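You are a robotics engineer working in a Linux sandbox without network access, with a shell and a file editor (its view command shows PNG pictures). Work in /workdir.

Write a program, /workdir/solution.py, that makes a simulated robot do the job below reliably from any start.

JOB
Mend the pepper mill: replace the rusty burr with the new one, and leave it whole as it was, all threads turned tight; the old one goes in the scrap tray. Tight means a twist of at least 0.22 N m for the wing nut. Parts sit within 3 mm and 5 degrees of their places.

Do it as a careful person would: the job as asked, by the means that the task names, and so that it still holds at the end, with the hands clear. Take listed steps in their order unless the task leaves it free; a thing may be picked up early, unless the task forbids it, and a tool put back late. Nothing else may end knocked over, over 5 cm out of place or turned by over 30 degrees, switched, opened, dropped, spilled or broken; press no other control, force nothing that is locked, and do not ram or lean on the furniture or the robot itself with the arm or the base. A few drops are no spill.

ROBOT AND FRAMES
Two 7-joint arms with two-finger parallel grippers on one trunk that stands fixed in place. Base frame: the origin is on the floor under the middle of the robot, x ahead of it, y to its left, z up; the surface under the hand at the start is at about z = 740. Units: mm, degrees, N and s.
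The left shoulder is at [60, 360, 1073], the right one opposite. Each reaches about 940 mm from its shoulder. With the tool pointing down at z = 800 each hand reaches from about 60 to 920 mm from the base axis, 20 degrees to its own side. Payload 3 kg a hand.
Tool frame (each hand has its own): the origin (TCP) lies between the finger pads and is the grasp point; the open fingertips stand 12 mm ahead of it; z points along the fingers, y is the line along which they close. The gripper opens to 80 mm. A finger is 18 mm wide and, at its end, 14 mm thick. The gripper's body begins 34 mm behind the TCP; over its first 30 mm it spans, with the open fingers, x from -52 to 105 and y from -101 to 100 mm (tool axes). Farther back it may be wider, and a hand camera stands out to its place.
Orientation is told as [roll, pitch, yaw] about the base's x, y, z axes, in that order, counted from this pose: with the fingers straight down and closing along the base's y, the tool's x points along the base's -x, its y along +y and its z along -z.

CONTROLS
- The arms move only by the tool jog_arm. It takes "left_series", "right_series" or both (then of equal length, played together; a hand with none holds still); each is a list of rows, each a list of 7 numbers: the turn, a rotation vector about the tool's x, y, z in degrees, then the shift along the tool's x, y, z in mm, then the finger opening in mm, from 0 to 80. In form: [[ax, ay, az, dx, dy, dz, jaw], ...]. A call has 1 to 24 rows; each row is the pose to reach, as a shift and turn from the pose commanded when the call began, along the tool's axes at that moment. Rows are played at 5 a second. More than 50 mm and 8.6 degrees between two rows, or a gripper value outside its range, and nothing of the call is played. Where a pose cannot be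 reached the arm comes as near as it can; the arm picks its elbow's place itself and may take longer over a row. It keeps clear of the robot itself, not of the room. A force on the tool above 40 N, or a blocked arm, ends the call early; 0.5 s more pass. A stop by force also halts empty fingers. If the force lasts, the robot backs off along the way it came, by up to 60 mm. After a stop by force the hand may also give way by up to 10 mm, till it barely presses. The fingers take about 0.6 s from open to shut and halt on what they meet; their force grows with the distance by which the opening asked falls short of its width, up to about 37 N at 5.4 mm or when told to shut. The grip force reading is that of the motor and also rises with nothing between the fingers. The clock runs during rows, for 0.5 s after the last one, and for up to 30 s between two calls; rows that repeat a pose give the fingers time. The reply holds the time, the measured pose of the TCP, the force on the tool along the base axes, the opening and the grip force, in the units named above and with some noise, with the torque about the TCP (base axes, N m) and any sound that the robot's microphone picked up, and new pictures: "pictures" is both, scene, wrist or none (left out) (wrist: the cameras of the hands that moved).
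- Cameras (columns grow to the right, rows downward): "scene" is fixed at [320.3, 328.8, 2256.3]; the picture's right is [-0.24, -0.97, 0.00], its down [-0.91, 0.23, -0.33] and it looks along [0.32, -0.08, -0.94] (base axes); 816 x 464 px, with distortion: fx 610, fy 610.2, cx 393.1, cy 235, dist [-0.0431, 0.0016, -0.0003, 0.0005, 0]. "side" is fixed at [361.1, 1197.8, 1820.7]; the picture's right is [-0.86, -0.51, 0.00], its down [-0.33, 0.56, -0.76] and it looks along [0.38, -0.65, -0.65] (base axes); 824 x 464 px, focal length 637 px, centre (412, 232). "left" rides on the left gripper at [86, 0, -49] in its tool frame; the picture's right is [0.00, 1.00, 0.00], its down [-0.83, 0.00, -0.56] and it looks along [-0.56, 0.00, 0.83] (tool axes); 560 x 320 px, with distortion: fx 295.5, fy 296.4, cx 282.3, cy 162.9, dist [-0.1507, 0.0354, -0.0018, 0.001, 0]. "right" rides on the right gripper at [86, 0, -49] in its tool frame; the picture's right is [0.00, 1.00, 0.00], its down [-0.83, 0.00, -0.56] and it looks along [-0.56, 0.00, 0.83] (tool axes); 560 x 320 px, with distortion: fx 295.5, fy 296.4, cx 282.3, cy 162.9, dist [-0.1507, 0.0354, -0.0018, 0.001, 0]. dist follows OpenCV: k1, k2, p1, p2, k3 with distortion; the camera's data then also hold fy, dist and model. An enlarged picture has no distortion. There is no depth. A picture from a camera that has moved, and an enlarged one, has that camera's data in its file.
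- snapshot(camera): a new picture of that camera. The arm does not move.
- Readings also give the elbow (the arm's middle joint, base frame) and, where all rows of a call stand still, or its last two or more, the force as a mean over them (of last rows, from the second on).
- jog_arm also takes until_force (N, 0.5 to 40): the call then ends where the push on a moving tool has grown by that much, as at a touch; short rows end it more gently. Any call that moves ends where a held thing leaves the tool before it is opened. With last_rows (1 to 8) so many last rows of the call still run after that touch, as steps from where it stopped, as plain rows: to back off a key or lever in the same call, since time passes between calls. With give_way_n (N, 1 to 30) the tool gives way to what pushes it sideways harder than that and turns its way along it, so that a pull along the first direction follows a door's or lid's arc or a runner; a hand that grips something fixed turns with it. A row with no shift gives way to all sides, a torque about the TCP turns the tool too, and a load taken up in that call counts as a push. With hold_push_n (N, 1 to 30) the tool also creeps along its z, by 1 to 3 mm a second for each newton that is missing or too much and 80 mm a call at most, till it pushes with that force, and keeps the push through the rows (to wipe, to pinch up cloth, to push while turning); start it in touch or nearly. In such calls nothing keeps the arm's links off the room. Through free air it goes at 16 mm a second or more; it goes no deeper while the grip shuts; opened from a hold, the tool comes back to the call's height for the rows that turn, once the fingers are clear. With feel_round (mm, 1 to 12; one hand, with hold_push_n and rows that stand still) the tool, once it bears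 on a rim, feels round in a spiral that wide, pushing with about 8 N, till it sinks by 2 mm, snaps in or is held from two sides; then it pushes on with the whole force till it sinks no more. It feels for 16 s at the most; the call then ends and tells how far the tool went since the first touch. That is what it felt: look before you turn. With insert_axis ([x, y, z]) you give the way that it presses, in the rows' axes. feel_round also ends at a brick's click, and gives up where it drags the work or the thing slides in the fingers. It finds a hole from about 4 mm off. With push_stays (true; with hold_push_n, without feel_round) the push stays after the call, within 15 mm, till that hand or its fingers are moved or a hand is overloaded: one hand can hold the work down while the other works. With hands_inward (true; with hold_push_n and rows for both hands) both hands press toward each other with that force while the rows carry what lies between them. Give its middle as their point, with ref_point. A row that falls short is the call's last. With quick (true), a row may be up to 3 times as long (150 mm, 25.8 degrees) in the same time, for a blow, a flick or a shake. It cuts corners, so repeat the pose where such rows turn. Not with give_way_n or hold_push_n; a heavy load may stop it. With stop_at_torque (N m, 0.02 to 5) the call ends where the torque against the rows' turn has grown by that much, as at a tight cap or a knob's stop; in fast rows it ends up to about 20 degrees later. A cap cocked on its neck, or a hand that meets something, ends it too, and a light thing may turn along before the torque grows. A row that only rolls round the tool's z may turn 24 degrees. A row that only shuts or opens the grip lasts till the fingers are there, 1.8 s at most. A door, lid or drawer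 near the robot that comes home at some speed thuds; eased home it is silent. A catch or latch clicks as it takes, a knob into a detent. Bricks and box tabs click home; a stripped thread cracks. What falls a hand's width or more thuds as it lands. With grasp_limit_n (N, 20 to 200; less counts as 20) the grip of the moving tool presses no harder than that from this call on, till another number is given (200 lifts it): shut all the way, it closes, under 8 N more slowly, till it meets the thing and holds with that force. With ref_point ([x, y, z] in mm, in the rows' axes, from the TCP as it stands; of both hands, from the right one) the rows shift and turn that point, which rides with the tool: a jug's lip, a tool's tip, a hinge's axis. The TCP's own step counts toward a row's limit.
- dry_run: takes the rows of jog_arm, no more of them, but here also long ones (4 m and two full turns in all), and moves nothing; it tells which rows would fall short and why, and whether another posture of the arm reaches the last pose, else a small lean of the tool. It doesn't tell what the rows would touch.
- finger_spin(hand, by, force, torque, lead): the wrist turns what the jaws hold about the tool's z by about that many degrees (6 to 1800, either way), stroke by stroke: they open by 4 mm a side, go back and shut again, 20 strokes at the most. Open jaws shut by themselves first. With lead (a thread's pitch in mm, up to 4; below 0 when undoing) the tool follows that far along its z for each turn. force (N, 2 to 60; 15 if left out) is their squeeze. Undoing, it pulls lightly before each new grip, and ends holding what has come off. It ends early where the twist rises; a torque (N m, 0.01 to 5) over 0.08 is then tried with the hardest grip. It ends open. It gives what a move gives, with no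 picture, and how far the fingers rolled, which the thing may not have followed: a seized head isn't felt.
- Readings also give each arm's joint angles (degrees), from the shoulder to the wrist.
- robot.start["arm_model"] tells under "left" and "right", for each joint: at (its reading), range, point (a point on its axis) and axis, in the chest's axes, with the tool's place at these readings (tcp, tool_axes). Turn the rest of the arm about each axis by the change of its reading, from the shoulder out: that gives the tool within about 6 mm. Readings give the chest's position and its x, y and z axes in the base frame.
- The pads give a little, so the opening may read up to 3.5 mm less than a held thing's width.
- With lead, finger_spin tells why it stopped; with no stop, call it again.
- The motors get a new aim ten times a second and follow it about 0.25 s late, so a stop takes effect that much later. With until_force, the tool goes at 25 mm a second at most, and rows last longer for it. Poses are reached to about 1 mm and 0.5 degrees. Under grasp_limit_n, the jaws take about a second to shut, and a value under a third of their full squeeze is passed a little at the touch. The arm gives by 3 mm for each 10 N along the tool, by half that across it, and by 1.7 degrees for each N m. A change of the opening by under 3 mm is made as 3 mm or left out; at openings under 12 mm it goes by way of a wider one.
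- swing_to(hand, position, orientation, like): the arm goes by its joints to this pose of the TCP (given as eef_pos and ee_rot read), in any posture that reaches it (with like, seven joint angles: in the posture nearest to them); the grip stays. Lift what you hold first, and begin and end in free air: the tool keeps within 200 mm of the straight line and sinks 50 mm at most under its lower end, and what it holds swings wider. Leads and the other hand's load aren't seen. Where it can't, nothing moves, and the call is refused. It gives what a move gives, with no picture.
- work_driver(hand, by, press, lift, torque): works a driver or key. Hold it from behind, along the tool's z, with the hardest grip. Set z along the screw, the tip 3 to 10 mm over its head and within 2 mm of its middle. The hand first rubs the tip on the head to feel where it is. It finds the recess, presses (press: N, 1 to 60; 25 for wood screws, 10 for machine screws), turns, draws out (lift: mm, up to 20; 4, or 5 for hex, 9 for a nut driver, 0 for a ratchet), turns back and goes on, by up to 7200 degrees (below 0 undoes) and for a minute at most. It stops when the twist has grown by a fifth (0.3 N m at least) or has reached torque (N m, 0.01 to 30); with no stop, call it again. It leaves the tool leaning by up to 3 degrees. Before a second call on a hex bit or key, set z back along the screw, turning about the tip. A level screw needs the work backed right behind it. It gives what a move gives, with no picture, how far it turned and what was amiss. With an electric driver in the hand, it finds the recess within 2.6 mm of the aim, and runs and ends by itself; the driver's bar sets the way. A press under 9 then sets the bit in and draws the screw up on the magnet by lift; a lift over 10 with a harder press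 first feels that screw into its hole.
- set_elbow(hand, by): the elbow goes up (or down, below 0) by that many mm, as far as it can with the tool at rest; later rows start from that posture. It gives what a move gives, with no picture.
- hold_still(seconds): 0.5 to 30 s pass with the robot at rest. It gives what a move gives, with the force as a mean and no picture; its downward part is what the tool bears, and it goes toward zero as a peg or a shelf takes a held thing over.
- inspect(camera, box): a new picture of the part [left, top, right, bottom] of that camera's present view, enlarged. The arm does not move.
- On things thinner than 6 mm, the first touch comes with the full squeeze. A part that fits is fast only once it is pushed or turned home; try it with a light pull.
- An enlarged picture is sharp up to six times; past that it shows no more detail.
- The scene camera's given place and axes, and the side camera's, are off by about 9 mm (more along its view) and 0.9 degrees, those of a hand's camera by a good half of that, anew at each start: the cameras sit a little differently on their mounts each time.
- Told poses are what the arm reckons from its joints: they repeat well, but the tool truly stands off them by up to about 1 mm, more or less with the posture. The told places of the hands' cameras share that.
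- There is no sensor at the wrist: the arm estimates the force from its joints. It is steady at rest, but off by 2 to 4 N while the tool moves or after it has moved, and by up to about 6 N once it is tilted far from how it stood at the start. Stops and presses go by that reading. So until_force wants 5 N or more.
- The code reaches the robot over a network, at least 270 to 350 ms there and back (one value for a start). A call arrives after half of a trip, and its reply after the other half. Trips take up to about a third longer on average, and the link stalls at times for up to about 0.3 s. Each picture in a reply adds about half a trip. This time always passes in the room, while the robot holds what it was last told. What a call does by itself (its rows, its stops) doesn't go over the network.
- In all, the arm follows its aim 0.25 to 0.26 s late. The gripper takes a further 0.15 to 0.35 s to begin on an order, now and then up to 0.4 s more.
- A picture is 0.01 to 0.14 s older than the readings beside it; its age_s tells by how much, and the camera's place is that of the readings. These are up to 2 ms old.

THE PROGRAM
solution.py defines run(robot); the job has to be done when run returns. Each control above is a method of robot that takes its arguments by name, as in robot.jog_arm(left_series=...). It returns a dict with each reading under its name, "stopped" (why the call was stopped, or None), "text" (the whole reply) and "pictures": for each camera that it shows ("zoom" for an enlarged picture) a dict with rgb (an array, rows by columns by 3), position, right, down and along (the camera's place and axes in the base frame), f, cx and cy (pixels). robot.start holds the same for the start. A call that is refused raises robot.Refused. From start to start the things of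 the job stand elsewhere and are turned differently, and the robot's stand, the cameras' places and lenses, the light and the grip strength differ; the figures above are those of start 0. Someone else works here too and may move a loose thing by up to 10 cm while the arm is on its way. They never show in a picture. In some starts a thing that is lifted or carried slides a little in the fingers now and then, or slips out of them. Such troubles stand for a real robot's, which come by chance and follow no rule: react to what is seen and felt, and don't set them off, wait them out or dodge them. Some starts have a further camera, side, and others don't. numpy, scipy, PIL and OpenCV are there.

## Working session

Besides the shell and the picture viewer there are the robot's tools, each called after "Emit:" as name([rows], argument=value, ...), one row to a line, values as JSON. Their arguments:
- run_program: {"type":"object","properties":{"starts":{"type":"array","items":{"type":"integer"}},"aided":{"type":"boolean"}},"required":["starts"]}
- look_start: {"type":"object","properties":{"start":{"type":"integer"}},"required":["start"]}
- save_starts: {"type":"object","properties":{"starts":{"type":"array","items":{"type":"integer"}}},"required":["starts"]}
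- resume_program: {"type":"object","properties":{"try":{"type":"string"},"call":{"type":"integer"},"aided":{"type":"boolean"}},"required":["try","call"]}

Start 0 reads:
time_s: 0.0
left_eef_pos: [509.1, 221.7, 1084.5]
left_ee_rot: [0.0, 0.1, 0.0]
left_contact_force: [0.0, 0.0, 0.0]
left_wrist_torque: [0.0, 0.0, 0.0]
left_finger_gap: 79.9
left_grip_force: 0.1
left_joint angles: [8.3, -14.0, 8.4, 131.9, 2.3, 62.1, 15.3]
left_elbow: [60.9, 348.2, 1399.2]
right_eef_pos: [570.5, -264.0, 1099.4]
right_ee_rot: [0.0, 0.0, 0.0]
right_contact_force: [0.0, 0.0, 0.0]
right_wrist_torque: [0.0, 0.0, 0.0]
right_finger_gap: 79.9
right_grip_force: 0.1
right_joint angles: [5.6, -6.0, 4.9, 121.3, 0.6, 64.7, 10.2]
right_elbow: [107.9, -347.8, 1395.9]
chest position: [0.1, 0.1, 1072.9]
chest axes: [[1.0, -0.0002, 0.0], [0.0002, 1.0, 0.0], [0.0, 0.0, 1.0]]
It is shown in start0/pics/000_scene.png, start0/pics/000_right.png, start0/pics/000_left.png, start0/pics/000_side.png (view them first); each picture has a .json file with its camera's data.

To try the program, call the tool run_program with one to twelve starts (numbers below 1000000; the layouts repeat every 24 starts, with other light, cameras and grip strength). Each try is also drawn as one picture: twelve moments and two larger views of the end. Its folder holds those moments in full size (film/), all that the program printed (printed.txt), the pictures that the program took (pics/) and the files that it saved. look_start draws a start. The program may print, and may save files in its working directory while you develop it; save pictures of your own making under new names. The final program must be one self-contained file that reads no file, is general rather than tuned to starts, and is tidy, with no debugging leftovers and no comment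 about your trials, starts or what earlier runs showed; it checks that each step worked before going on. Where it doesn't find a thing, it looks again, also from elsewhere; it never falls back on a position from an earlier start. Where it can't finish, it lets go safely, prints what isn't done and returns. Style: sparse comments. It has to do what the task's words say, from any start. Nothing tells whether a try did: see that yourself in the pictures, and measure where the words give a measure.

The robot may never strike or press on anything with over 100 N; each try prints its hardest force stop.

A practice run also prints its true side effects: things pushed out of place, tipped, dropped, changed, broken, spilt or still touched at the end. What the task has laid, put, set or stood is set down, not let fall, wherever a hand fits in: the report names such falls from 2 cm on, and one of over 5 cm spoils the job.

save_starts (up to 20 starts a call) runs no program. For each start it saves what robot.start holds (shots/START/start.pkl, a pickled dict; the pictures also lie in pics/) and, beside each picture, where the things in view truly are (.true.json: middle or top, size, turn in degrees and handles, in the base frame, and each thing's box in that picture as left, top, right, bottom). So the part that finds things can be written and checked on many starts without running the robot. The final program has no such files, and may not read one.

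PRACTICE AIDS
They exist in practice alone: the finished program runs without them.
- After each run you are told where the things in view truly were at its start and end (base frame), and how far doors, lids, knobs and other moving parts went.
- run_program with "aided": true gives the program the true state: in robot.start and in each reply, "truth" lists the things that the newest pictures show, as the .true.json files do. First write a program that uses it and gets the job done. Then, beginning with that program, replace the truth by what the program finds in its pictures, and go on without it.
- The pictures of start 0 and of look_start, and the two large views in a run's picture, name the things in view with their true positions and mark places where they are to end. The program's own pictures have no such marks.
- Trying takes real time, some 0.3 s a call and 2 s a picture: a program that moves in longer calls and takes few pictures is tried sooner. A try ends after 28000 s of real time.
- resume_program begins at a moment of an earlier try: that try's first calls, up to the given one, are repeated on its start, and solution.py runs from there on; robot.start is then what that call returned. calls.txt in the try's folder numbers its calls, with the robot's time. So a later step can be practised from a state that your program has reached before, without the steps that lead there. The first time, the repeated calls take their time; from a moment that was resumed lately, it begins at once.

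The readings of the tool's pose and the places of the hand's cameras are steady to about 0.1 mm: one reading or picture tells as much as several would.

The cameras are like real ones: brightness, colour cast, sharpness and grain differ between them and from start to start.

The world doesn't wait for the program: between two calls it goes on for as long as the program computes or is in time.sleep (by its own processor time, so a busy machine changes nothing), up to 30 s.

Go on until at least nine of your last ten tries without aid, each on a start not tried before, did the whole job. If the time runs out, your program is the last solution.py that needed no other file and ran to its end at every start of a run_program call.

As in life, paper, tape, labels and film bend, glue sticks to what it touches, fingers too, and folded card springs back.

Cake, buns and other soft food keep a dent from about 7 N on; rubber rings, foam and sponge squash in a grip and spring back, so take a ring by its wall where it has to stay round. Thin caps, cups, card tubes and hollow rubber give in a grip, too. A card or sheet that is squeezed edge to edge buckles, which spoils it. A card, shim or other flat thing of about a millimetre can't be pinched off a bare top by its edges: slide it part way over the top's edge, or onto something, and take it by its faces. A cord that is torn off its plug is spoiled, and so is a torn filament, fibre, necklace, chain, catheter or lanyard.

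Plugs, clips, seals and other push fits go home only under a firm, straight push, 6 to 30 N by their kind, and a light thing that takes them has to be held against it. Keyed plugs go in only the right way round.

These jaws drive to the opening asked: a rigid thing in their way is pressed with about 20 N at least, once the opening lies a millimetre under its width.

```bash
cd /workdir; ls -laR . | head -50; cat start0/pics/*.json; nproc; free -g; python3 -V
```

```text
.:
total 16
drwxr-xr-x  4 agent agent 4096 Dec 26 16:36 .
drwxr-xr-x 22 root  root  4096 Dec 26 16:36 ..
drwxr-xr-x  2 agent agent 4096 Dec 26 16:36 pics
drwxr-xr-x  3 agent agent 4096 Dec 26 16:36 start0

./pics:
total 8
drwxr-xr-x 2 agent agent 4096 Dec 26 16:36 .
drwxr-xr-x 4 agent agent 4096 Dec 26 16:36 ..

./start0:
total 12
drwxr-xr-x 3 agent agent 4096 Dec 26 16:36 .
drwxr-xr-x 4 agent agent 4096 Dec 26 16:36 ..
drwxr-xr-x 2 agent agent 4096 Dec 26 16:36 pics

./start0/pics:
total 1532
drwxr-xr-x 2 agent agent   4096 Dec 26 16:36 .
drwxr-xr-x 3 agent agent   4096 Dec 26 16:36 ..
-rw-r--r-- 1 agent agent    273 Jan  1  1970 000_left.json
-rw-r--r-- 1 agent agent 216726 Jan  1  1970 000_left.png
-rw-r--r-- 1 agent agent    274 Jan  1  1970 000_right.json
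-rw-r--r-- 1 agent agent 247647 Jan  1  1970 000_right.png
-rw-r--r-- 1 agent agent    276 Jan  1  1970 000_scene.json
-rw-r--r-- 1 agent agent 488151 Jan  1  1970 000_scene.png
-rw-r--r-- 1 agent agent    197 Jan  1  1970 000_side.json
-rw-r--r-- 1 agent agent 581937 Jan  1  1970 000_side.png
{"position": [423.2, 221.3, 1133.8], "right": [-0.0006, 1.0, -0.0005], "down": [0.8276, 0.0008, 0.5614], "along": [0.5614, -0.0001, -0.8276], "f": 295.5, "cx": 282.3, "cy": 162.9, "fy": 296.4, "dist": [-0.1507, 0.0354, -0.0018, 0.001, 0], "model": "radial", "age_s": 0.111}{"position": [484.8, -264.1, 1147.7], "right": [-0.0004, 1.0, -0.0006], "down": [0.8267, 0.0007, 0.5626], "along": [0.5626, -0.0003, -0.8267], "f": 295.5, "cx": 282.3, "cy": 162.9, "fy": 296.4, "dist": [-0.1507, 0.0354, -0.0018, 0.001, 0], "model": "radial", "age_s": 0.111}{"position": [320.3, 328.8, 2256.3], "right": [-0.2448, -0.9696, 0.0], "down": [-0.9143, 0.2309, -0.3329], "along": [0.3228, -0.0815, -0.9429], "f": 610.0, "cx": 393.1, "cy": 235.0, "fy": 610.2, "dist": [-0.0431, 0.0016, -0.0003, 0.0005, 0], "model": "radial", "age_s": 0.125}{"position": [361.1, 1197.8, 1820.7], "right": [-0.8622, -0.5065, 0.0], "down": [-0.3303, 0.5622, -0.7582], "along": [0.384, -0.6537, -0.6521], "f": 637.4, "cx": 412.0, "cy": 232.0, "age_s": 0.111}2
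               total        used        free      shared  buff/cache   available
Mem:               3           0           3           0           0           3
Swap:              0           0           0
Python 3.13.15
```

View /workdir/start0/pics/000_scene.png

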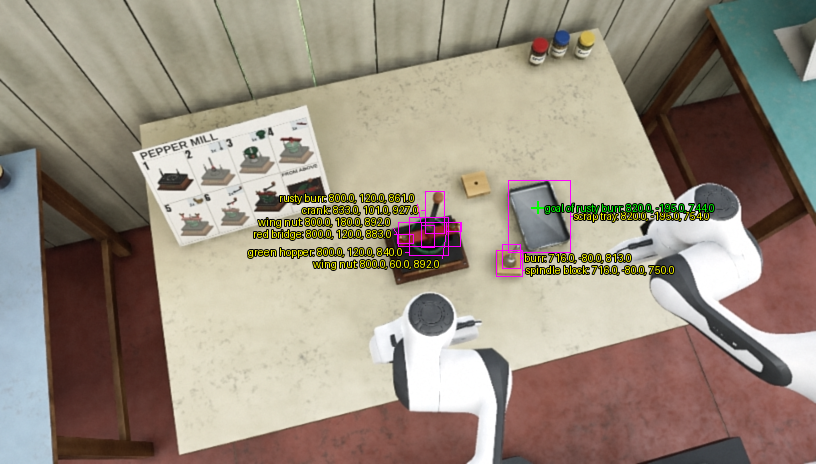

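View /workdir/start0/pics/000_right.png

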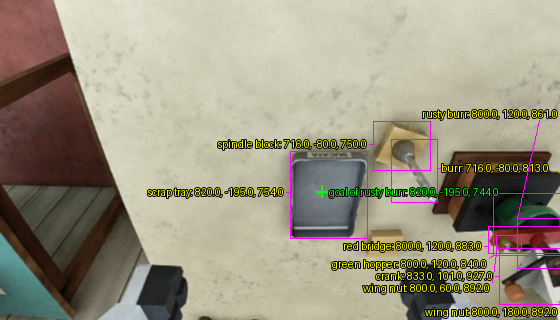

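View /workdir/start0/pics/000_left.png

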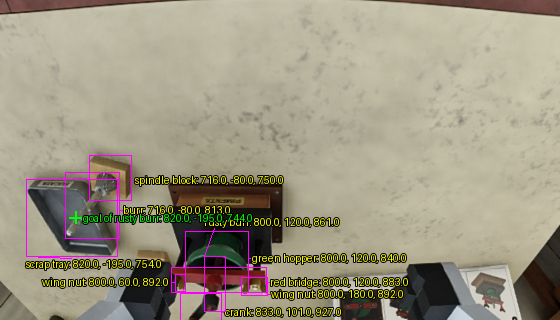

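View /workdir/start0/pics/000_side.png

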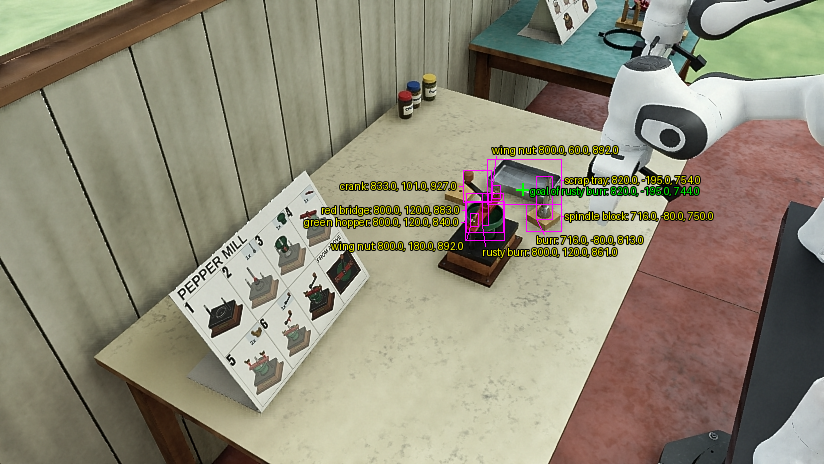

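Emit:
save_starts(starts=[0,1,2,3,4,5,6,7,8,9,10,11])

```text
shots/0: start.pkl, pics/000_scene.true.json, pics/000_right.true.json, pics/000_left.true.json, pics/000_side.true.json
shots/1: start.pkl, pics/000_scene.true.json, pics/000_right.true.json, pics/000_left.true.json, pics/000_side.true.json
shots/2: start.pkl, pics/000_scene.true.json, pics/000_right.true.json, pics/000_left.true.json, pics/000_side.true.json
shots/3: start.pkl, pics/000_scene.true.json, pics/000_right.true.json, pics/000_left.true.json, pics/000_side.true.json
shots/4: start.pkl, pics/000_scene.true.json, pics/000_right.true.json, pics/000_left.true.json, pics/000_side.true.json
shots/5: start.pkl, pics/000_scene.true.json, pics/000_right.true.json, pics/000_left.true.json, pics/000_side.true.json
shots/6: start.pkl, pics/000_scene.true.json, pics/000_right.true.json, pics/000_left.true.json, pics/000_side.true.json
shots/7: start.pkl, pics/000_scene.true.json, pics/000_right.true.json, pics/000_left.true.json, pics/000_side.true.json
shots/8: start.pkl, pics/000_scene.true.json, pics/000_right.true.json, pics/000_left.true.json, pics/000_side.true.json
shots/9: start.pkl, pics/000_scene.true.json, pics/000_right.true.json, pics/000_left.true.json, pics/000_side.true.json
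shots/10: start.pkl, pics/000_scene.true.json, pics/000_right.true.json, pics/000_left.true.json, pics/000_side.true.json
shots/11: start.pkl, pics/000_scene.true.json, pics/000_right.true.json, pics/000_left.true.json, pics/000_side.true.json
```

```bash
cd /workdir; ls shots/0 shots/0/pics; cat shots/0/pics/000_scene.true.json; echo; python3 -c "
import pickle
s=pickle.load(open('shots/0/start.pkl','rb'))
for k,v in s.items():
    if k=='pictures':
        for c,p in v.items(): print(c,{a:(b.shape if a=='rgb' else b) for a,b in p.items()})
    else: print(k,':',v)
"; python3 -c "import cv2,scipy,numpy;print(cv2.__version__,scipy.__version__,numpy.__version__)"; pip list 2>/dev/null
```

```text
shots/0:
pics
start.pkl

shots/0/pics:
000_left.json
000_left.png
000_left.true.json
000_right.json
000_right.png
000_right.true.json
000_scene.json
000_scene.png
000_scene.true.json
000_side.json
000_side.png
000_side.true.json
{"time_s": 0.0, "things": [{"name": "burr", "centre": [716.0, -80.0, 813.0], "size": [38.0, 38.0, 136.0], "yaw": -107.0, "tilt": 0, "foot_top_z": [745.0, 881.0], "box": [502, 244, 520, 268]}, {"name": "green hopper", "centre": [800.0, 120.0, 840.0], "size": [92.0, 92.0, 64.0], "yaw": -90.0, "tilt": 0, "foot_top_z": [808.0, 872.0], "box": [409, 217, 448, 255]}, {"name": "red bridge", "centre": [800.0, 120.0, 883.0], "size": [148.0, 24.0, 22.0], "yaw": -90.0, "tilt": 0, "foot_top_z": [872.0, 894.0], "box": [398, 222, 460, 246]}, {"name": "crank", "centre": [833.0, 101.0, 927.0], "size": [97.0, 25.0, 34.0], "yaw": -30.0, "tilt": 3, "foot_top_z": [908.0, 947.0], "box": [425, 191, 444, 233]}, {"name": "wing nut", "centre": [800.0, 180.0, 892.0], "size": [37.0, 18.0, 21.0], "yaw": -90.0, "tilt": 0, "foot_top_z": [882.0, 903.0], "box": [397, 234, 413, 243]}, {"name":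 "wing nut", "centre": [800.0, 60.0, 892.0], "size": [37.0, 18.0, 21.0], "yaw": -90.0, "tilt": 0, "foot_top_z": [882.0, 903.0], "box": [446, 222, 461, 231]}, {"name": "rusty burr", "centre": [800.0, 120.0, 861.0], "size": [38.0, 38.0, 136.0], "yaw": -90.0, "tilt": 0, "foot_top_z": [793.0, 929.0], "box": [421, 225, 434, 247]}, {"name": "scrap tray", "top": [820.0, -195.0, 744.0], "size": [114.0, 174.0], "yaw": -90.0}, {"name": "spindle block", "centre": [716.0, -80.0, 750.0], "size": [64.0, 64.0, 20.0], "yaw": -107.0, "tilt": 0, "foot_top_z": [740.0, 760.0], "box": [496, 250, 522, 276]}, {"name": "scrap tray", "centre": [820.0, -195.0, 754.0], "size": [120.0, 180.0, 28.0], "yaw": -90.0, "tilt": 0, "foot_top_z": [740.0, 768.0], "box": [508, 180, 570, 252]}]}
stopped : None
text : time_s: 0.0
left_eef_pos: [509.1, 221.7, 1084.5]
left_ee_rot: [0.0, 0.1, 0.0]
left_contact_force: [0.0, 0.0, 0.0]
left_wrist_torque: [0.0, 0.0, 0.0]
left_finger_gap: 79.9
left_grip_force: 0.1
left_joint angles: [8.3, -14.0, 8.4, 131.9, 2.3, 62.1, 15.3]
left_elbow: [60.9, 348.2, 1399.2]
right_eef_pos: [570.5, -264.0, 1099.4]
right_ee_rot: [0.0, 0.0, 0.0]
right_contact_force: [0.0, 0.0, 0.0]
right_wrist_torque: [0.0, 0.0, 0.0]
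right_finger_gap: 79.9
right_grip_force: 0.1
right_joint angles: [5.6, -6.0, 4.9, 121.3, 0.6, 64.7, 10.2]
right_elbow: [107.9, -347.8, 1395.9]
chest position: [0.1, 0.1, 1072.9]
chest axes: [[1.0, -0.0002, 0.0], [0.0002, 1.0, 0.0], [0.0, 0.0, 1.0]]
time_s : 0.0
left_eef_pos : [509.1, 221.7, 1084.5]
left_ee_rot : [0.0, 0.1, 0.0]
left_contact_force : [0.0, 0.0, 0.0]
left_wrist_torque : [0.0, 0.0, 0.0]
left_finger_gap : 79.9
left_grip_force : 0.1
left_joint angles : [8.3, -14.0, 8.4, 131.9, 2.3, 62.1, 15.3]
left_elbow : [60.9, 348.2, 1399.2]
right_eef_pos : [570.5, -264.0, 1099.4]
right_ee_rot : [0.0, 0.0, 0.0]
right_contact_force : [0.0, 0.0, 0.0]
right_wrist_torque : [0.0, 0.0, 0.0]
right_finger_gap : 79.9
right_grip_force : 0.1
right_joint angles : [5.6, -6.0, 4.9, 121.3, 0.6, 64.7, 10.2]
right_elbow : [107.9, -347.8, 1395.9]
chest position : [0.1, 0.1, 1072.9]
chest axes : [[1.0, -0.0002, 0.0], [0.0002, 1.0, 0.0], [0.0, 0.0, 1.0]]
scene {'position': array([ 320.3,  328.8, 2256.3]), 'right': array([-0.2448, -0.9696,  0.    ]), 'down': array([-0.9143,  0.2309, -0.3329]), 'along': array([ 0.3228, -0.0815, -0.9429]), 'f': 610.0, 'cx': 393.1, 'cy': 235.0, 'fy': 610.2, 'dist': array([-0.0431,  0.0016, -0.0003,  0.0005,  0.    ]), 'model': 'radial', 'age_s': 0.125, 'rgb': (464, 816, 3)}
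right {'position': array([ 484.8, -264.1, 1147.7]), 'right': array([-4.e-04,  1.e+00, -6.e-04]), 'down': array([8.267e-01, 7.000e-04, 5.626e-01]), 'along': array([ 5.626e-01, -3.000e-04, -8.267e-01]), 'f': 295.5, 'cx': 282.3, 'cy': 162.9, 'fy': 296.4, 'dist': array([-0.1507,  0.0354, -0.0018,  0.001 ,  0.    ]), 'model': 'radial', 'age_s': 0.111, 'rgb': (320, 560, 3)}
left {'position': array([ 423.2,  221.3, 1133.8]), 'right': array([-6.e-04,  1.e+00, -5.e-04]), 'down': array([8.276e-01, 8.000e-04, 5.614e-01]), 'along': array([ 5.614e-01, -1.000e-04, -8.276e-01]), 'f': 295.5, 'cx': 282.3, 'cy': 162.9, 'fy': 296.4, 'dist': array([-0.1507,  0.0354, -0.0018,  0.001 ,  0.    ]), 'model': 'radial', 'age_s': 0.111, 'rgb': (320, 560, 3)}
side {'position': array([ 361.1, 1197.8, 1820.7]), 'right': array([-0.8622, -0.5065,  0.    ]), 'down': array([-0.3303,  0.5622, -0.7582]), 'along': array([ 0.384 , -0.6537, -0.6521]), 'f': 637.4, 'cx': 412.0, 'cy': 232.0, 'age_s': 0.111, 'rgb': (464, 824, 3)}
arm_model : {'left': {'at': [8.26, -14.0, 8.36, 131.91, 2.31, 62.05, 15.29], 'range': [[-164.0, 164.0], [-99.0, 99.0], [-164.0, 164.0], [6.0, 174.0], [-164.0, 164.0], [-33.0, 179.0], [-209.0, 119.0]], 'point': [[60.0, 360.0, 0.0], [60.0, 360.0, 0.0], [-15.7, 371.0, 306.6], [61.0, 347.7, 326.4], [424.4, 244.9, 218.6], [424.4, 244.9, 218.6], [509.2, 221.7, 111.5]], 'axis': [[0.0, 0.0, -1.0], [0.1437, 0.9896, 0.0], [0.2394, -0.0348, -0.9703], [0.2817, 0.9589, 0.0352], [-0.8514, 0.2329, 0.47], [0.2636, 0.9646, -0.0004], [0.0016, 0.0, 1.0]], 'slides': [False, False, False, False, False, False, False], 'tcp': [509.0, 221.7, 11.5], 'tool_axes': [[-1.0, -0.0001, 0.0016], [-0.0001, 1.0, 0.0], [-0.0016, 0.0, -1.0]]}, 'right': {'at': [5.55, -6.03, 4.92, 121.29, 0.57, 64.73, 10.21], 'range': [[-164.0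, 164.0], [-99.0, 99.0], [-164.0, 164.0], [6.0, 174.0], [-164.0, 164.0], [-33.0, 179.0], [-209.0, 119.0]], 'point': [[60.0, -360.0, 0.0], [60.0, -360.0, 0.0], [27.0, -363.2, 314.3], [107.6, -348.3, 322.9], [483.9, -279.7, 233.5], [483.9, -279.7, 233.5], [570.5, -264.1, 126.5]], 'axis': [[0.0, 0.0, 1.0], [-0.0967, 0.9953, 0.0], [-0.1045, -0.0102, 0.9945], [-0.1813, 0.9834, -0.009], [0.8899, 0.1602, -0.427], [-0.1772, 0.9842, -0.0001], [-0.0001, -0.0001, -1.0]], 'slides': [False, False, False, False, False, False, False], 'tcp': [570.5, -264.1, 26.5], 'tool_axes': [[-1.0, 0.0, 0.0001], [0.0, 1.0, -0.0001], [-0.0001, -0.0001, -1.0]]}}
4.12.0 1.16.1 2.3.5
```

Emit:
save_starts(starts=[12,13,14,15,16,17,18,19,20,21,22,23])

```text
shots/12: start.pkl, pics/000_scene.true.json, pics/000_right.true.json, pics/000_left.true.json, pics/000_side.true.json
shots/13: start.pkl, pics/000_scene.true.json, pics/000_right.true.json, pics/000_left.true.json, pics/000_side.true.json
shots/14: start.pkl, pics/000_scene.true.json, pics/000_right.true.json, pics/000_left.true.json, pics/000_side.true.json
shots/15: start.pkl, pics/000_scene.true.json, pics/000_right.true.json, pics/000_left.true.json, pics/000_side.true.json
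shots/16: start.pkl, pics/000_scene.true.json, pics/000_right.true.json, pics/000_left.true.json, pics/000_side.true.json
shots/17: start.pkl, pics/000_scene.true.json, pics/000_right.true.json, pics/000_left.true.json, pics/000_side.true.json
shots/18: start.pkl, pics/000_scene.true.json, pics/000_right.true.json, pics/000_left.true.json, pics/000_side.true.json
shots/19: start.pkl, pics/000_scene.true.json, pics/000_right.true.json, pics/000_left.true.json, pics/000_side.true.json
shots/20: start.pkl, pics/000_scene.true.json, pics/000_right.true.json, pics/000_left.true.json, pics/000_side.true.json
shots/21: start.pkl, pics/000_scene.true.json, pics/000_right.true.json, pics/000_left.true.json, pics/000_side.true.json
shots/22: start.pkl, pics/000_scene.true.json, pics/000_right.true.json, pics/000_left.true.json, pics/000_side.true.json
shots/23: start.pkl, pics/000_scene.true.json, pics/000_right.true.json, pics/000_left.true.json, pics/000_side.true.json
```

```bash
cd /workdir; cat > show.py <<'E'
import json,pickle
for i in range(24):
    t=json.load(open(f'shots/{i}/pics/000_scene.true.json'))['things']
    s=pickle.load(open(f'shots/{i}/start.pkl','rb'))
    print('==',i,s['left_eef_pos'],s['right_eef_pos'],s['pictures']['scene']['position'],s['pictures']['scene']['rgb'].shape,s['pictures']['left']['f'])
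    for a in t:
        print('   ',a['name'],a.get('centre',a.get('top')),a['size'],a['yaw'],a.get('foot_top_z'))
E
python3 show.py
python3 -c "
from PIL import Image
for k in range(4):
    W=Image.new('RGB',(816*2,464*3))
    for j in range(6):
        im=Image.open(f'shots/{k*6+j}/pics/000_scene.png'); W.paste(im,((j%2)*816,(j//2)*464))
    W.save(f'/tmp/m{k}.png')
"
```

```text
== 0 [509.1, 221.7, 1084.5] [570.5, -264.0, 1099.4] [ 320.3  328.8 2256.3] (464, 816, 3) 295.5
    burr [716.0, -80.0, 813.0] [38.0, 38.0, 136.0] -107.0 [745.0, 881.0]
    green hopper [800.0, 120.0, 840.0] [92.0, 92.0, 64.0] -90.0 [808.0, 872.0]
    red bridge [800.0, 120.0, 883.0] [148.0, 24.0, 22.0] -90.0 [872.0, 894.0]
    crank [833.0, 101.0, 927.0] [97.0, 25.0, 34.0] -30.0 [908.0, 947.0]
    wing nut [800.0, 180.0, 892.0] [37.0, 18.0, 21.0] -90.0 [882.0, 903.0]
    wing nut [800.0, 60.0, 892.0] [37.0, 18.0, 21.0] -90.0 [882.0, 903.0]
    rusty burr [800.0, 120.0, 861.0] [38.0, 38.0, 136.0] -90.0 [793.0, 929.0]
    scrap tray [820.0, -195.0, 744.0] [114.0, 174.0] -90.0 None
    spindle block [716.0, -80.0, 750.0] [64.0, 64.0, 20.0] -107.0 [740.0, 760.0]
    scrap tray [820.0, -195.0, 754.0] [120.0, 180.0, 28.0] -90.0 [740.0, 768.0]
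== 1 [496.9, 313.8, 1114.4] [638.6, -158.7, 1082.4] [ 355.9  352.  2144.6] (464, 816, 3) 295.5
    burr [701.0, -22.0, 813.0] [38.0, 38.0, 136.0] -99.0 [745.0, 881.0]
    green hopper [800.0, 120.0, 840.0] [92.0, 92.0, 64.0] -90.0 [808.0, 872.0]
    red bridge [800.0, 120.0, 883.0] [148.0, 24.0, 22.0] -90.0 [872.0, 894.0]
    crank [833.0, 101.0, 927.0] [97.0, 25.0, 34.0] -30.0 [908.0, 947.0]
    wing nut [800.0, 180.0, 892.0] [37.0, 18.0, 21.0] -90.0 [882.0, 903.0]
    wing nut [800.0, 60.0, 892.0] [37.0, 18.0, 21.0] -90.0 [882.0, 903.0]
    rusty burr [800.0, 120.0, 861.0] [38.0, 38.0, 136.0] -90.0 [793.0, 929.0]
    scrap tray [820.0, -195.0, 744.0] [114.0, 174.0] -90.0 None
    spindle block [701.0, -22.0, 750.0] [64.0, 64.0, 20.0] -99.0 [740.0, 760.0]
    scrap tray [820.0, -195.0, 754.0] [120.0, 180.0, 28.0] -90.0 [740.0, 768.0]
== 2 [507.5, 230.2, 1180.7] [563.8, -176.3, 1120.1] [ 514.5  214.5 1952.6] (464, 816, 3) 295.5
    burr [637.0, -27.0, 813.0] [38.0, 38.0, 136.0] -95.0 [745.0, 881.0]
    green hopper [800.0, 120.0, 840.0] [92.0, 92.0, 64.0] -90.0 [808.0, 872.0]
    red bridge [800.0, 120.0, 883.0] [148.0, 24.0, 22.0] -90.0 [872.0, 894.0]
    crank [833.0, 101.0, 927.0] [97.0, 25.0, 34.0] -30.0 [908.0, 947.0]
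    wing nut [800.0, 180.0, 892.0] [37.0, 18.0, 21.0] -90.0 [882.0, 903.0]
    wing nut [800.0, 60.0, 892.0] [37.0, 18.0, 21.0] -90.0 [882.0, 903.0]
    rusty burr [800.0, 120.0, 861.0] [38.0, 38.0, 136.0] -90.0 [793.0, 929.0]
    scrap tray [820.0, -195.0, 744.0] [114.0, 174.0] -90.0 None
    spindle block [637.0, -27.0, 750.0] [64.0, 64.0, 20.0] -95.0 [740.0, 760.0]
== 3 [613.4, 310.8, 1154.5] [595.9, -226.0, 1146.3] [ 358.2   67.2 1891.1] (464, 816, 3) 295.5
    burr [681.0, -22.0, 813.0] [38.0, 38.0, 136.0] -75.0 [745.0, 881.0]
    green hopper [800.0, 120.0, 840.0] [92.0, 92.0, 64.0] -90.0 [808.0, 872.0]
    red bridge [800.0, 120.0, 883.0] [148.0, 24.0, 22.0] -90.0 [872.0, 894.0]
    crank [833.0, 101.0, 927.0] [97.0, 25.0, 34.0] -30.0 [908.0, 947.0]
    wing nut [800.0, 180.0, 892.0] [37.0, 18.0, 21.0] -90.0 [882.0, 903.0]
    wing nut [800.0, 60.0, 892.0] [37.0, 18.0, 21.0] -90.0 [882.0, 903.0]
    rusty burr [800.0, 120.0, 861.0] [38.0, 38.0, 136.0] -90.0 [793.0, 929.0]
    scrap tray [820.0, -195.0, 744.0] [114.0, 174.0] -90.0 None
== 4 [485.7, 308.8, 1115.4] [669.9, -162.1, 1134.2] [ 559.3  242.6 1959.3] (464, 816, 3) 295.5
    burr [662.0, -29.0, 813.0] [38.0, 38.0, 136.0] -118.0 [745.0, 881.0]
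    green hopper [800.0, 120.0, 840.0] [92.0, 92.0, 64.0] -90.0 [808.0, 872.0]
    red bridge [800.0, 120.0, 883.0] [148.0, 24.0, 22.0] -90.0 [872.0, 894.0]
    crank [833.0, 101.0, 927.0] [97.0, 25.0, 34.0] -30.0 [908.0, 947.0]
    wing nut [800.0, 180.0, 892.0] [37.0, 18.0, 21.0] -90.0 [882.0, 903.0]
    wing nut [800.0, 60.0, 892.0] [37.0, 18.0, 21.0] -90.0 [882.0, 903.0]
    rusty burr [800.0, 120.0, 861.0] [38.0, 38.0, 136.0] -90.0 [793.0, 929.0]
    scrap tray [820.0, -195.0, 744.0] [114.0, 174.0] -90.0 None
    spindle block [662.0, -29.0, 750.0] [64.0, 64.0, 20.0] -118.0 [740.0, 760.0]
    scrap tray [820.0, -195.0, 754.0] [120.0, 180.0, 28.0] -90.0 [740.0, 768.0]
== 5 [514.4, 254.2, 1177.1] [537.8, -134.3, 1137.4] [ 671.1  233.4 1961.7] (464, 816, 3) 295.5
    burr [751.0, -54.0, 813.0] [38.0, 38.0, 136.0] -115.0 [745.0, 881.0]
    green hopper [800.0, 120.0, 840.0] [92.0, 92.0, 64.0] -90.0 [808.0, 872.0]
    red bridge [800.0, 120.0, 883.0] [148.0, 24.0, 22.0] -90.0 [872.0, 894.0]
    crank [833.0, 101.0, 927.0] [97.0, 25.0, 34.0] -30.0 [908.0, 947.0]
    wing nut [800.0, 180.0, 892.0] [37.0, 18.0, 21.0] -90.0 [882.0, 903.0]
    wing nut [800.0, 60.0, 892.0] [37.0, 18.0, 21.0] -90.0 [882.0, 903.0]
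    rusty burr [800.0, 120.0, 861.0] [38.0, 38.0, 136.0] -90.0 [793.0, 929.0]
    scrap tray [820.0, -195.0, 744.0] [114.0, 174.0] -90.0 None
    spindle block [751.0, -54.0, 750.0] [64.0, 64.0, 20.0] -115.0 [740.0, 760.0]
== 6 [598.2, 312.3, 1166.6] [592.8, -146.4, 1122.8] [ 537.6   58.1 1834. ] (464, 816, 3) 295.5
    burr [671.0, -23.0, 813.0] [38.0, 38.0, 136.0] -85.0 [745.0, 881.0]
    green hopper [800.0, 120.0, 840.0] [92.0, 92.0, 64.0] -90.0 [808.0, 872.0]
    red bridge [800.0, 120.0, 883.0] [148.0, 24.0, 22.0] -90.0 [872.0, 894.0]
    crank [833.0, 101.0, 927.0] [97.0, 25.0, 34.0] -30.0 [908.0, 947.0]
    wing nut [800.0, 180.0, 892.0] [37.0, 18.0, 21.0] -90.0 [882.0, 903.0]
    wing nut [800.0, 60.0, 892.0] [37.0, 18.0, 21.0] -90.0 [882.0, 903.0]
    rusty burr [800.0, 120.0, 861.0] [38.0, 38.0, 136.0] -90.0 [793.0, 929.0]
    scrap tray [820.0, -195.0, 744.0] [114.0, 174.0] -90.0 None
    spindle block [671.0, -23.0, 750.0] [64.0, 64.0, 20.0] -85.0 [740.0, 760.0]
    scrap tray [820.0, -195.0, 754.0] [120.0, 180.0, 28.0] -90.0 [740.0, 768.0]
== 7 [451.8, 254.8, 1105.0] [556.7, -149.4, 1078.0] [ 367.3   74.7 1854.5] (464, 816, 3) 295.5
    burr [661.0, -56.0, 813.0] [38.0, 38.0, 136.0] -67.0 [745.0, 881.0]
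    green hopper [800.0, 120.0, 840.0] [92.0, 92.0, 64.0] -90.0 [808.0, 872.0]
    red bridge [800.0, 120.0, 883.0] [148.0, 24.0, 22.0] -90.0 [872.0, 894.0]
    crank [833.0, 101.0, 927.0] [97.0, 25.0, 34.0] -30.0 [908.0, 947.0]
    wing nut [800.0, 180.0, 892.0] [37.0, 18.0, 21.0] -90.0 [882.0, 903.0]
    wing nut [800.0, 60.0, 892.0] [37.0, 18.0, 21.0] -90.0 [882.0, 903.0]
    rusty burr [800.0, 120.0, 861.0] [38.0, 38.0, 136.0] -90.0 [793.0, 929.0]
    scrap tray [820.0, -195.0, 744.0] [114.0, 174.0] -90.0 None
    spindle block [661.0, -56.0, 750.0] [64.0, 64.0, 20.0] -67.0 [740.0, 760.0]
    scrap tray [820.0, -195.0, 754.0] [120.0, 180.0, 28.0] -90.0 [740.0, 768.0]
== 8 [463.2, 266.8, 1092.0] [609.7, -206.0, 1126.1] [ 460.6  426.6 1888.5] (464, 816, 3) 295.5
    burr [700.0, -9.0, 813.0] [38.0, 38.0, 136.0] -122.0 [745.0, 881.0]
    green hopper [800.0, 120.0, 840.0] [92.0, 92.0, 64.0] -90.0 [808.0, 872.0]
    red bridge [800.0, 120.0, 883.0] [148.0, 24.0, 22.0] -90.0 [872.0, 894.0]
    crank [833.0, 101.0, 927.0] [97.0, 25.0, 34.0] -30.0 [908.0, 947.0]
    wing nut [800.0, 180.0, 892.0] [37.0, 18.0, 21.0] -90.0 [882.0, 903.0]
    wing nut [800.0, 60.0, 892.0] [37.0, 18.0, 21.0] -90.0 [882.0, 903.0]
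    rusty burr [800.0, 120.0, 861.0] [38.0, 38.0, 136.0] -90.0 [793.0, 929.0]
    scrap tray [820.0, -195.0, 744.0] [114.0, 174.0] -90.0 None
    spindle block [700.0, -9.0, 750.0] [64.0, 64.0, 20.0] -122.0 [740.0, 760.0]
    scrap tray [820.0, -195.0, 754.0] [120.0, 180.0, 28.0] -90.0 [740.0, 768.0]
== 9 [611.8, 306.9, 1098.9] [566.8, -192.8, 1141.9] [ 438.2  352.7 2284.9] (464, 816, 3) 295.5
    burr [664.0, 42.0, 813.0] [38.0, 38.0, 136.0] -116.0 [745.0, 881.0]
    green hopper [800.0, 120.0, 840.0] [92.0, 92.0, 64.0] -90.0 [808.0, 872.0]
    red bridge [800.0, 120.0, 883.0] [148.0, 24.0, 22.0] -90.0 [872.0, 894.0]
    crank [833.0, 101.0, 927.0] [97.0, 25.0, 34.0] -30.0 [908.0, 947.0]
    wing nut [800.0, 180.0, 892.0] [37.0, 18.0, 21.0] -90.0 [882.0, 903.0]
    wing nut [800.0, 60.0, 892.0] [37.0, 18.0, 21.0] -90.0 [882.0, 903.0]
    rusty burr [800.0, 120.0, 861.0] [38.0, 38.0, 136.0] -90.0 [793.0, 929.0]
    scrap tray [820.0, -195.0, 744.0] [114.0, 174.0] -90.0 None
    spindle block [664.0, 42.0, 750.0] [64.0, 64.0, 20.0] -116.0 [740.0, 760.0]
== 10 [504.9, 195.1, 1158.4] [496.0, -225.9, 1173.7] [ 469.3  560.8 1903. ] (464, 816, 3) 295.5
    burr [643.0, -37.0, 813.0] [38.0, 38.0, 136.0] -74.0 [745.0, 881.0]
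    green hopper [800.0, 120.0, 840.0] [92.0, 92.0, 64.0] -90.0 [808.0, 872.0]
    red bridge [800.0, 120.0, 883.0] [148.0, 24.0, 22.0] -90.0 [872.0, 894.0]
    crank [833.0, 101.0, 927.0] [97.0, 25.0, 34.0] -30.0 [908.0, 947.0]
    wing nut [800.0, 180.0, 892.0] [37.0, 18.0, 21.0] -90.0 [882.0, 903.0]
    wing nut [800.0, 60.0, 892.0] [37.0, 18.0, 21.0] -90.0 [882.0, 903.0]
    rusty burr [800.0, 120.0, 861.0] [38.0, 38.0, 136.0] -90.0 [793.0, 929.0]
    scrap tray [820.0, -195.0, 744.0] [114.0, 174.0] -90.0 None
== 11 [630.8, 287.1, 1081.7] [573.1, -256.2, 1108.9] [ 720.6  285.5 1952.2] (464, 816, 3) 295.5
    burr [788.0, -58.0, 813.0] [38.0, 38.0, 136.0] -112.0 [745.0, 881.0]
    green hopper [800.0, 120.0, 840.0] [92.0, 92.0, 64.0] -90.0 [808.0, 872.0]
    red bridge [800.0, 120.0, 883.0] [148.0, 24.0, 22.0] -90.0 [872.0, 894.0]
    crank [833.0, 101.0, 927.0] [97.0, 25.0, 34.0] -30.0 [908.0, 947.0]
    wing nut [800.0, 180.0, 892.0] [37.0, 18.0, 21.0] -90.0 [882.0, 903.0]
    wing nut [800.0, 60.0, 892.0] [37.0, 18.0, 21.0] -90.0 [882.0, 903.0]
    rusty burr [800.0, 120.0, 861.0] [38.0, 38.0, 136.0] -90.0 [793.0, 929.0]
    scrap tray [820.0, -195.0, 744.0] [114.0, 174.0] -90.0 None
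    scrap tray [820.0, -195.0, 754.0] [120.0, 180.0, 28.0] -90.0 [740.0, 768.0]
== 12 [440.7, 272.8, 1137.6] [561.2, -235.1, 1142.5] [ 444.1  310.5 1956. ] (464, 816, 3) 295.5
    burr [788.0, -50.0, 813.0] [38.0, 38.0, 136.0] -59.0 [745.0, 881.0]
    green hopper [800.0, 120.0, 840.0] [92.0, 92.0, 64.0] -90.0 [808.0, 872.0]
    red bridge [800.0, 120.0, 883.0] [148.0, 24.0, 22.0] -90.0 [872.0, 894.0]
    crank [833.0, 101.0, 927.0] [97.0, 25.0, 34.0] -30.0 [908.0, 947.0]
    wing nut [800.0, 180.0, 892.0] [37.0, 18.0, 21.0] -90.0 [882.0, 903.0]
    wing nut [800.0, 60.0, 892.0] [37.0, 18.0, 21.0] -90.0 [882.0, 903.0]
    rusty burr [800.0, 120.0, 861.0] [38.0, 38.0, 136.0] -90.0 [793.0, 929.0]
    scrap tray [820.0, -195.0, 744.0] [114.0, 174.0] -90.0 None
== 13 [453.4, 248.1, 1121.4] [625.4, -241.5, 1171.4] [ 641.2  108.2 1868.9] (464, 816, 3) 295.5
    burr [670.0, 64.0, 813.0] [38.0, 38.0, 136.0] -109.0 [745.0, 881.0]
    green hopper [800.0, 120.0, 840.0] [92.0, 92.0, 64.0] -90.0 [808.0, 872.0]
    red bridge [800.0, 120.0, 883.0] [148.0, 24.0, 22.0] -90.0 [872.0, 894.0]
    crank [833.0, 101.0, 927.0] [97.0, 25.0, 34.0] -30.0 [908.0, 947.0]
    wing nut [800.0, 180.0, 892.0] [37.0, 18.0, 21.0] -90.0 [882.0, 903.0]
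    wing nut [800.0, 60.0, 892.0] [37.0, 18.0, 21.0] -90.0 [882.0, 903.0]
    rusty burr [800.0, 120.0, 861.0] [38.0, 38.0, 136.0] -90.0 [793.0, 929.0]
    scrap tray [820.0, -195.0, 744.0] [114.0, 174.0] -90.0 None
== 14 [462.0, 227.4, 1164.2] [585.7, -149.4, 1123.6] [ 823.2  249.9 1981.6] (464, 816, 3) 295.5
    burr [654.0, -29.0, 813.0] [38.0, 38.0, 136.0] -107.0 [745.0, 881.0]
    green hopper [800.0, 120.0, 840.0] [92.0, 92.0, 64.0] -90.0 [808.0, 872.0]
    red bridge [800.0, 120.0, 883.0] [148.0, 24.0, 22.0] -90.0 [872.0, 894.0]
    crank [833.0, 101.0, 927.0] [97.0, 25.0, 34.0] -30.0 [908.0, 947.0]
    wing nut [800.0, 180.0, 892.0] [37.0, 18.0, 21.0] -90.0 [882.0, 903.0]
    wing nut [800.0, 60.0, 892.0] [37.0, 18.0, 21.0] -90.0 [882.0, 903.0]
    rusty burr [800.0, 120.0, 861.0] [38.0, 38.0, 136.0] -90.0 [793.0, 929.0]
    scrap tray [820.0, -195.0, 744.0] [114.0, 174.0] -90.0 None
    spindle block [654.0, -29.0, 750.0] [64.0, 64.0, 20.0] -107.0 [740.0, 760.0]
    scrap tray [820.0, -195.0, 754.0] [120.0, 180.0, 28.0] -90.0 [740.0, 768.0]
== 15 [488.6, 198.4, 1105.9] [511.7, -203.0, 1158.9] [ 308.8   93.4 1891.8] (464, 816, 3) 295.5
    burr [637.0, 38.0, 813.0] [38.0, 38.0, 136.0] -96.0 [745.0, 881.0]
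    green hopper [800.0, 120.0, 840.0] [92.0, 92.0, 64.0] -90.0 [808.0, 872.0]
    red bridge [800.0, 120.0, 883.0] [148.0, 24.0, 22.0] -90.0 [872.0, 894.0]
    crank [833.0, 101.0, 927.0] [97.0, 25.0, 34.0] -30.0 [908.0, 947.0]
    wing nut [800.0, 180.0, 892.0] [37.0, 18.0, 21.0] -90.0 [882.0, 903.0]
    wing nut [800.0, 60.0, 892.0] [37.0, 18.0, 21.0] -90.0 [882.0, 903.0]
    rusty burr [800.0, 120.0, 861.0] [38.0, 38.0, 136.0] -90.0 [793.0, 929.0]
    scrap tray [820.0, -195.0, 744.0] [114.0, 174.0] -90.0 None
    spindle block [637.0, 38.0, 750.0] [64.0, 64.0, 20.0] -96.0 [740.0, 760.0]
== 16 [503.2, 286.8, 1095.9] [593.3, -163.6, 1171.4] [ 467.   466.7 1883.9] (464, 816, 3) 295.5
    burr [776.0, -53.0, 813.0] [38.0, 38.0, 136.0] -103.0 [745.0, 881.0]
    green hopper [800.0, 120.0, 840.0] [92.0, 92.0, 64.0] -90.0 [808.0, 872.0]
    red bridge [800.0, 120.0, 883.0] [148.0, 24.0, 22.0] -90.0 [872.0, 894.0]
    crank [833.0, 101.0, 927.0] [97.0, 25.0, 34.0] -30.0 [908.0, 947.0]
    wing nut [800.0, 180.0, 892.0] [37.0, 18.0, 21.0] -90.0 [882.0, 903.0]
    wing nut [800.0, 60.0, 892.0] [37.0, 18.0, 21.0] -90.0 [882.0, 903.0]
    rusty burr [800.0, 120.0, 861.0] [38.0, 38.0, 136.0] -90.0 [793.0, 929.0]
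    scrap tray [820.0, -195.0, 744.0] [114.0, 174.0] -90.0 None
== 17 [621.3, 282.4, 1100.6] [496.7, -222.1, 1157.0] [ 666.3  -38.2 1920.4] (464, 816, 3) 295.5
    burr [666.0, 15.0, 813.0] [38.0, 38.0, 136.0] -66.0 [745.0, 881.0]
    green hopper [800.0, 120.0, 840.0] [92.0, 92.0, 64.0] -90.0 [808.0, 872.0]
    red bridge [800.0, 120.0, 883.0] [148.0, 24.0, 22.0] -90.0 [872.0, 894.0]
    crank [833.0, 101.0, 927.0] [97.0, 25.0, 34.0] -30.0 [908.0, 947.0]
    wing nut [800.0, 180.0, 892.0] [37.0, 18.0, 21.0] -90.0 [882.0, 903.0]
    wing nut [800.0, 60.0, 892.0] [37.0, 18.0, 21.0] -90.0 [882.0, 903.0]
    rusty burr [800.0, 120.0, 861.0] [38.0, 38.0, 136.0] -90.0 [793.0, 929.0]
    scrap tray [820.0, -195.0, 744.0] [114.0, 174.0] -90.0 None
    spindle block [666.0, 15.0, 750.0] [64.0, 64.0, 20.0] -66.0 [740.0, 760.0]
== 18 [592.0, 349.3, 1078.4] [524.2, -128.5, 1154.8] [ 367.8  183.1 1873.7] (464, 816, 3) 295.5
    burr [669.0, -46.0, 813.0] [38.0, 38.0, 136.0] -98.0 [745.0, 881.0]
    green hopper [800.0, 120.0, 840.0] [92.0, 92.0, 64.0] -90.0 [808.0, 872.0]
    red bridge [800.0, 120.0, 883.0] [148.0, 24.0, 22.0] -90.0 [872.0, 894.0]
    crank [833.0, 101.0, 927.0] [97.0, 25.0, 34.0] -30.0 [908.0, 947.0]
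    wing nut [800.0, 180.0, 892.0] [37.0, 18.0, 21.0] -90.0 [882.0, 903.0]
    wing nut [800.0, 60.0, 892.0] [37.0, 18.0, 21.0] -90.0 [882.0, 903.0]
    rusty burr [800.0, 120.0, 861.0] [38.0, 38.0, 136.0] -90.0 [793.0, 929.0]
    scrap tray [820.0, -195.0, 744.0] [114.0, 174.0] -90.0 None
    spindle block [669.0, -46.0, 750.0] [64.0, 64.0, 20.0] -98.0 [740.0, 760.0]
== 19 [621.4, 260.7, 1156.8] [589.2, -224.5, 1108.7] [ 338.7   34.  1888.1] (464, 816, 3) 295.5
    burr [642.0, -38.0, 813.0] [38.0, 38.0, 136.0] -126.0 [745.0, 881.0]
    green hopper [800.0, 120.0, 840.0] [92.0, 92.0, 64.0] -90.0 [808.0, 872.0]
    red bridge [800.0, 120.0, 883.0] [148.0, 24.0, 22.0] -90.0 [872.0, 894.0]
    crank [833.0, 101.0, 927.0] [97.0, 25.0, 34.0] -30.0 [908.0, 947.0]
    wing nut [800.0, 180.0, 892.0] [37.0, 18.0, 21.0] -90.0 [882.0, 903.0]
    wing nut [800.0, 60.0, 892.0] [37.0, 18.0, 21.0] -90.0 [882.0, 903.0]
    rusty burr [800.0, 120.0, 861.0] [38.0, 38.0, 136.0] -90.0 [793.0, 929.0]
    scrap tray [820.0, -195.0, 744.0] [114.0, 174.0] -90.0 None
    spindle block [642.0, -38.0, 750.0] [64.0, 64.0, 20.0] -126.0 [740.0, 760.0]
    scrap tray [820.0, -195.0, 754.0] [120.0, 180.0, 28.0] -90.0 [740.0, 768.0]
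== 20 [589.0, 344.1, 1173.1] [631.5, -266.9, 1086.0] [ 551.2  156.8 1890.5] (464, 816, 3) 295.5
    burr [689.0, -30.0, 813.0] [38.0, 38.0, 136.0] -116.0 [745.0, 881.0]
    green hopper [800.0, 120.0, 840.0] [92.0, 92.0, 64.0] -90.0 [808.0, 872.0]
    red bridge [800.0, 120.0, 883.0] [148.0, 24.0, 22.0] -90.0 [872.0, 894.0]
    crank [833.0, 101.0, 927.0] [97.0, 25.0, 34.0] -30.0 [908.0, 947.0]
    wing nut [800.0, 180.0, 892.0] [37.0, 18.0, 21.0] -90.0 [882.0, 903.0]
    wing nut [800.0, 60.0, 892.0] [37.0, 18.0, 21.0] -90.0 [882.0, 903.0]
    rusty burr [800.0, 120.0, 861.0] [38.0, 38.0, 136.0] -90.0 [793.0, 929.0]
    scrap tray [820.0, -195.0, 744.0] [114.0, 174.0] -90.0 None
    scrap tray [820.0, -195.0, 754.0] [120.0, 180.0, 28.0] -90.0 [740.0, 768.0]
    spindle block [689.0, -30.0, 750.0] [64.0, 64.0, 20.0] -116.0 [740.0, 760.0]
== 21 [621.8, 294.0, 1109.0] [517.3, -164.7, 1143.7] [ 529.7   30.4 1810.8] (464, 816, 3) 295.5
    burr [709.0, -69.0, 813.0] [38.0, 38.0, 136.0] -59.0 [745.0, 881.0]
    green hopper [800.0, 120.0, 840.0] [92.0, 92.0, 64.0] -90.0 [808.0, 872.0]
    red bridge [800.0, 120.0, 883.0] [148.0, 24.0, 22.0] -90.0 [872.0, 894.0]
    crank [833.0, 101.0, 927.0] [97.0, 25.0, 34.0] -30.0 [908.0, 947.0]
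    wing nut [800.0, 180.0, 892.0] [37.0, 18.0, 21.0] -90.0 [882.0, 903.0]
    wing nut [800.0, 60.0, 892.0] [37.0, 18.0, 21.0] -90.0 [882.0, 903.0]
    rusty burr [800.0, 120.0, 861.0] [38.0, 38.0, 136.0] -90.0 [793.0, 929.0]
    scrap tray [820.0, -195.0, 744.0] [114.0, 174.0] -90.0 None
    spindle block [709.0, -69.0, 750.0] [64.0, 64.0, 20.0] -59.0 [740.0, 760.0]
== 22 [622.5, 262.5, 1125.6] [550.1, -234.5, 1175.9] [ 655.3  280.6 2006.8] (464, 816, 3) 295.5
    burr [636.0, -21.0, 813.0] [38.0, 38.0, 136.0] -88.0 [745.0, 881.0]
    green hopper [800.0, 120.0, 840.0] [92.0, 92.0, 64.0] -90.0 [808.0, 872.0]
    red bridge [800.0, 120.0, 883.0] [148.0, 24.0, 22.0] -90.0 [872.0, 894.0]
    crank [833.0, 101.0, 927.0] [97.0, 25.0, 34.0] -30.0 [908.0, 947.0]
    wing nut [800.0, 180.0, 892.0] [37.0, 18.0, 21.0] -90.0 [882.0, 903.0]
    wing nut [800.0, 60.0, 892.0] [37.0, 18.0, 21.0] -90.0 [882.0, 903.0]
    rusty burr [800.0, 120.0, 861.0] [38.0, 38.0, 136.0] -90.0 [793.0, 929.0]
    scrap tray [820.0, -195.0, 744.0] [114.0, 174.0] -90.0 None
== 23 [553.1, 285.1, 1119.7] [555.4, -201.9, 1127.5] [ 373.9  126.3 1841.1] (464, 816, 3) 295.5
    burr [732.0, -52.0, 813.0] [38.0, 38.0, 136.0] -80.0 [745.0, 881.0]
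    green hopper [800.0, 120.0, 840.0] [92.0, 92.0, 64.0] -90.0 [808.0, 872.0]
    red bridge [800.0, 120.0, 883.0] [148.0, 24.0, 22.0] -90.0 [872.0, 894.0]
    crank [833.0, 101.0, 927.0] [97.0, 25.0, 34.0] -30.0 [908.0, 947.0]
    wing nut [800.0, 180.0, 892.0] [37.0, 18.0, 21.0] -90.0 [882.0, 903.0]
    wing nut [800.0, 60.0, 892.0] [37.0, 18.0, 21.0] -90.0 [882.0, 903.0]
    rusty burr [800.0, 120.0, 861.0] [38.0, 38.0, 136.0] -90.0 [793.0, 929.0]
    scrap tray [820.0, -195.0, 744.0] [114.0, 174.0] -90.0 None
    spindle block [732.0, -52.0, 750.0] [64.0, 64.0, 20.0] -80.0 [740.0, 760.0]
```

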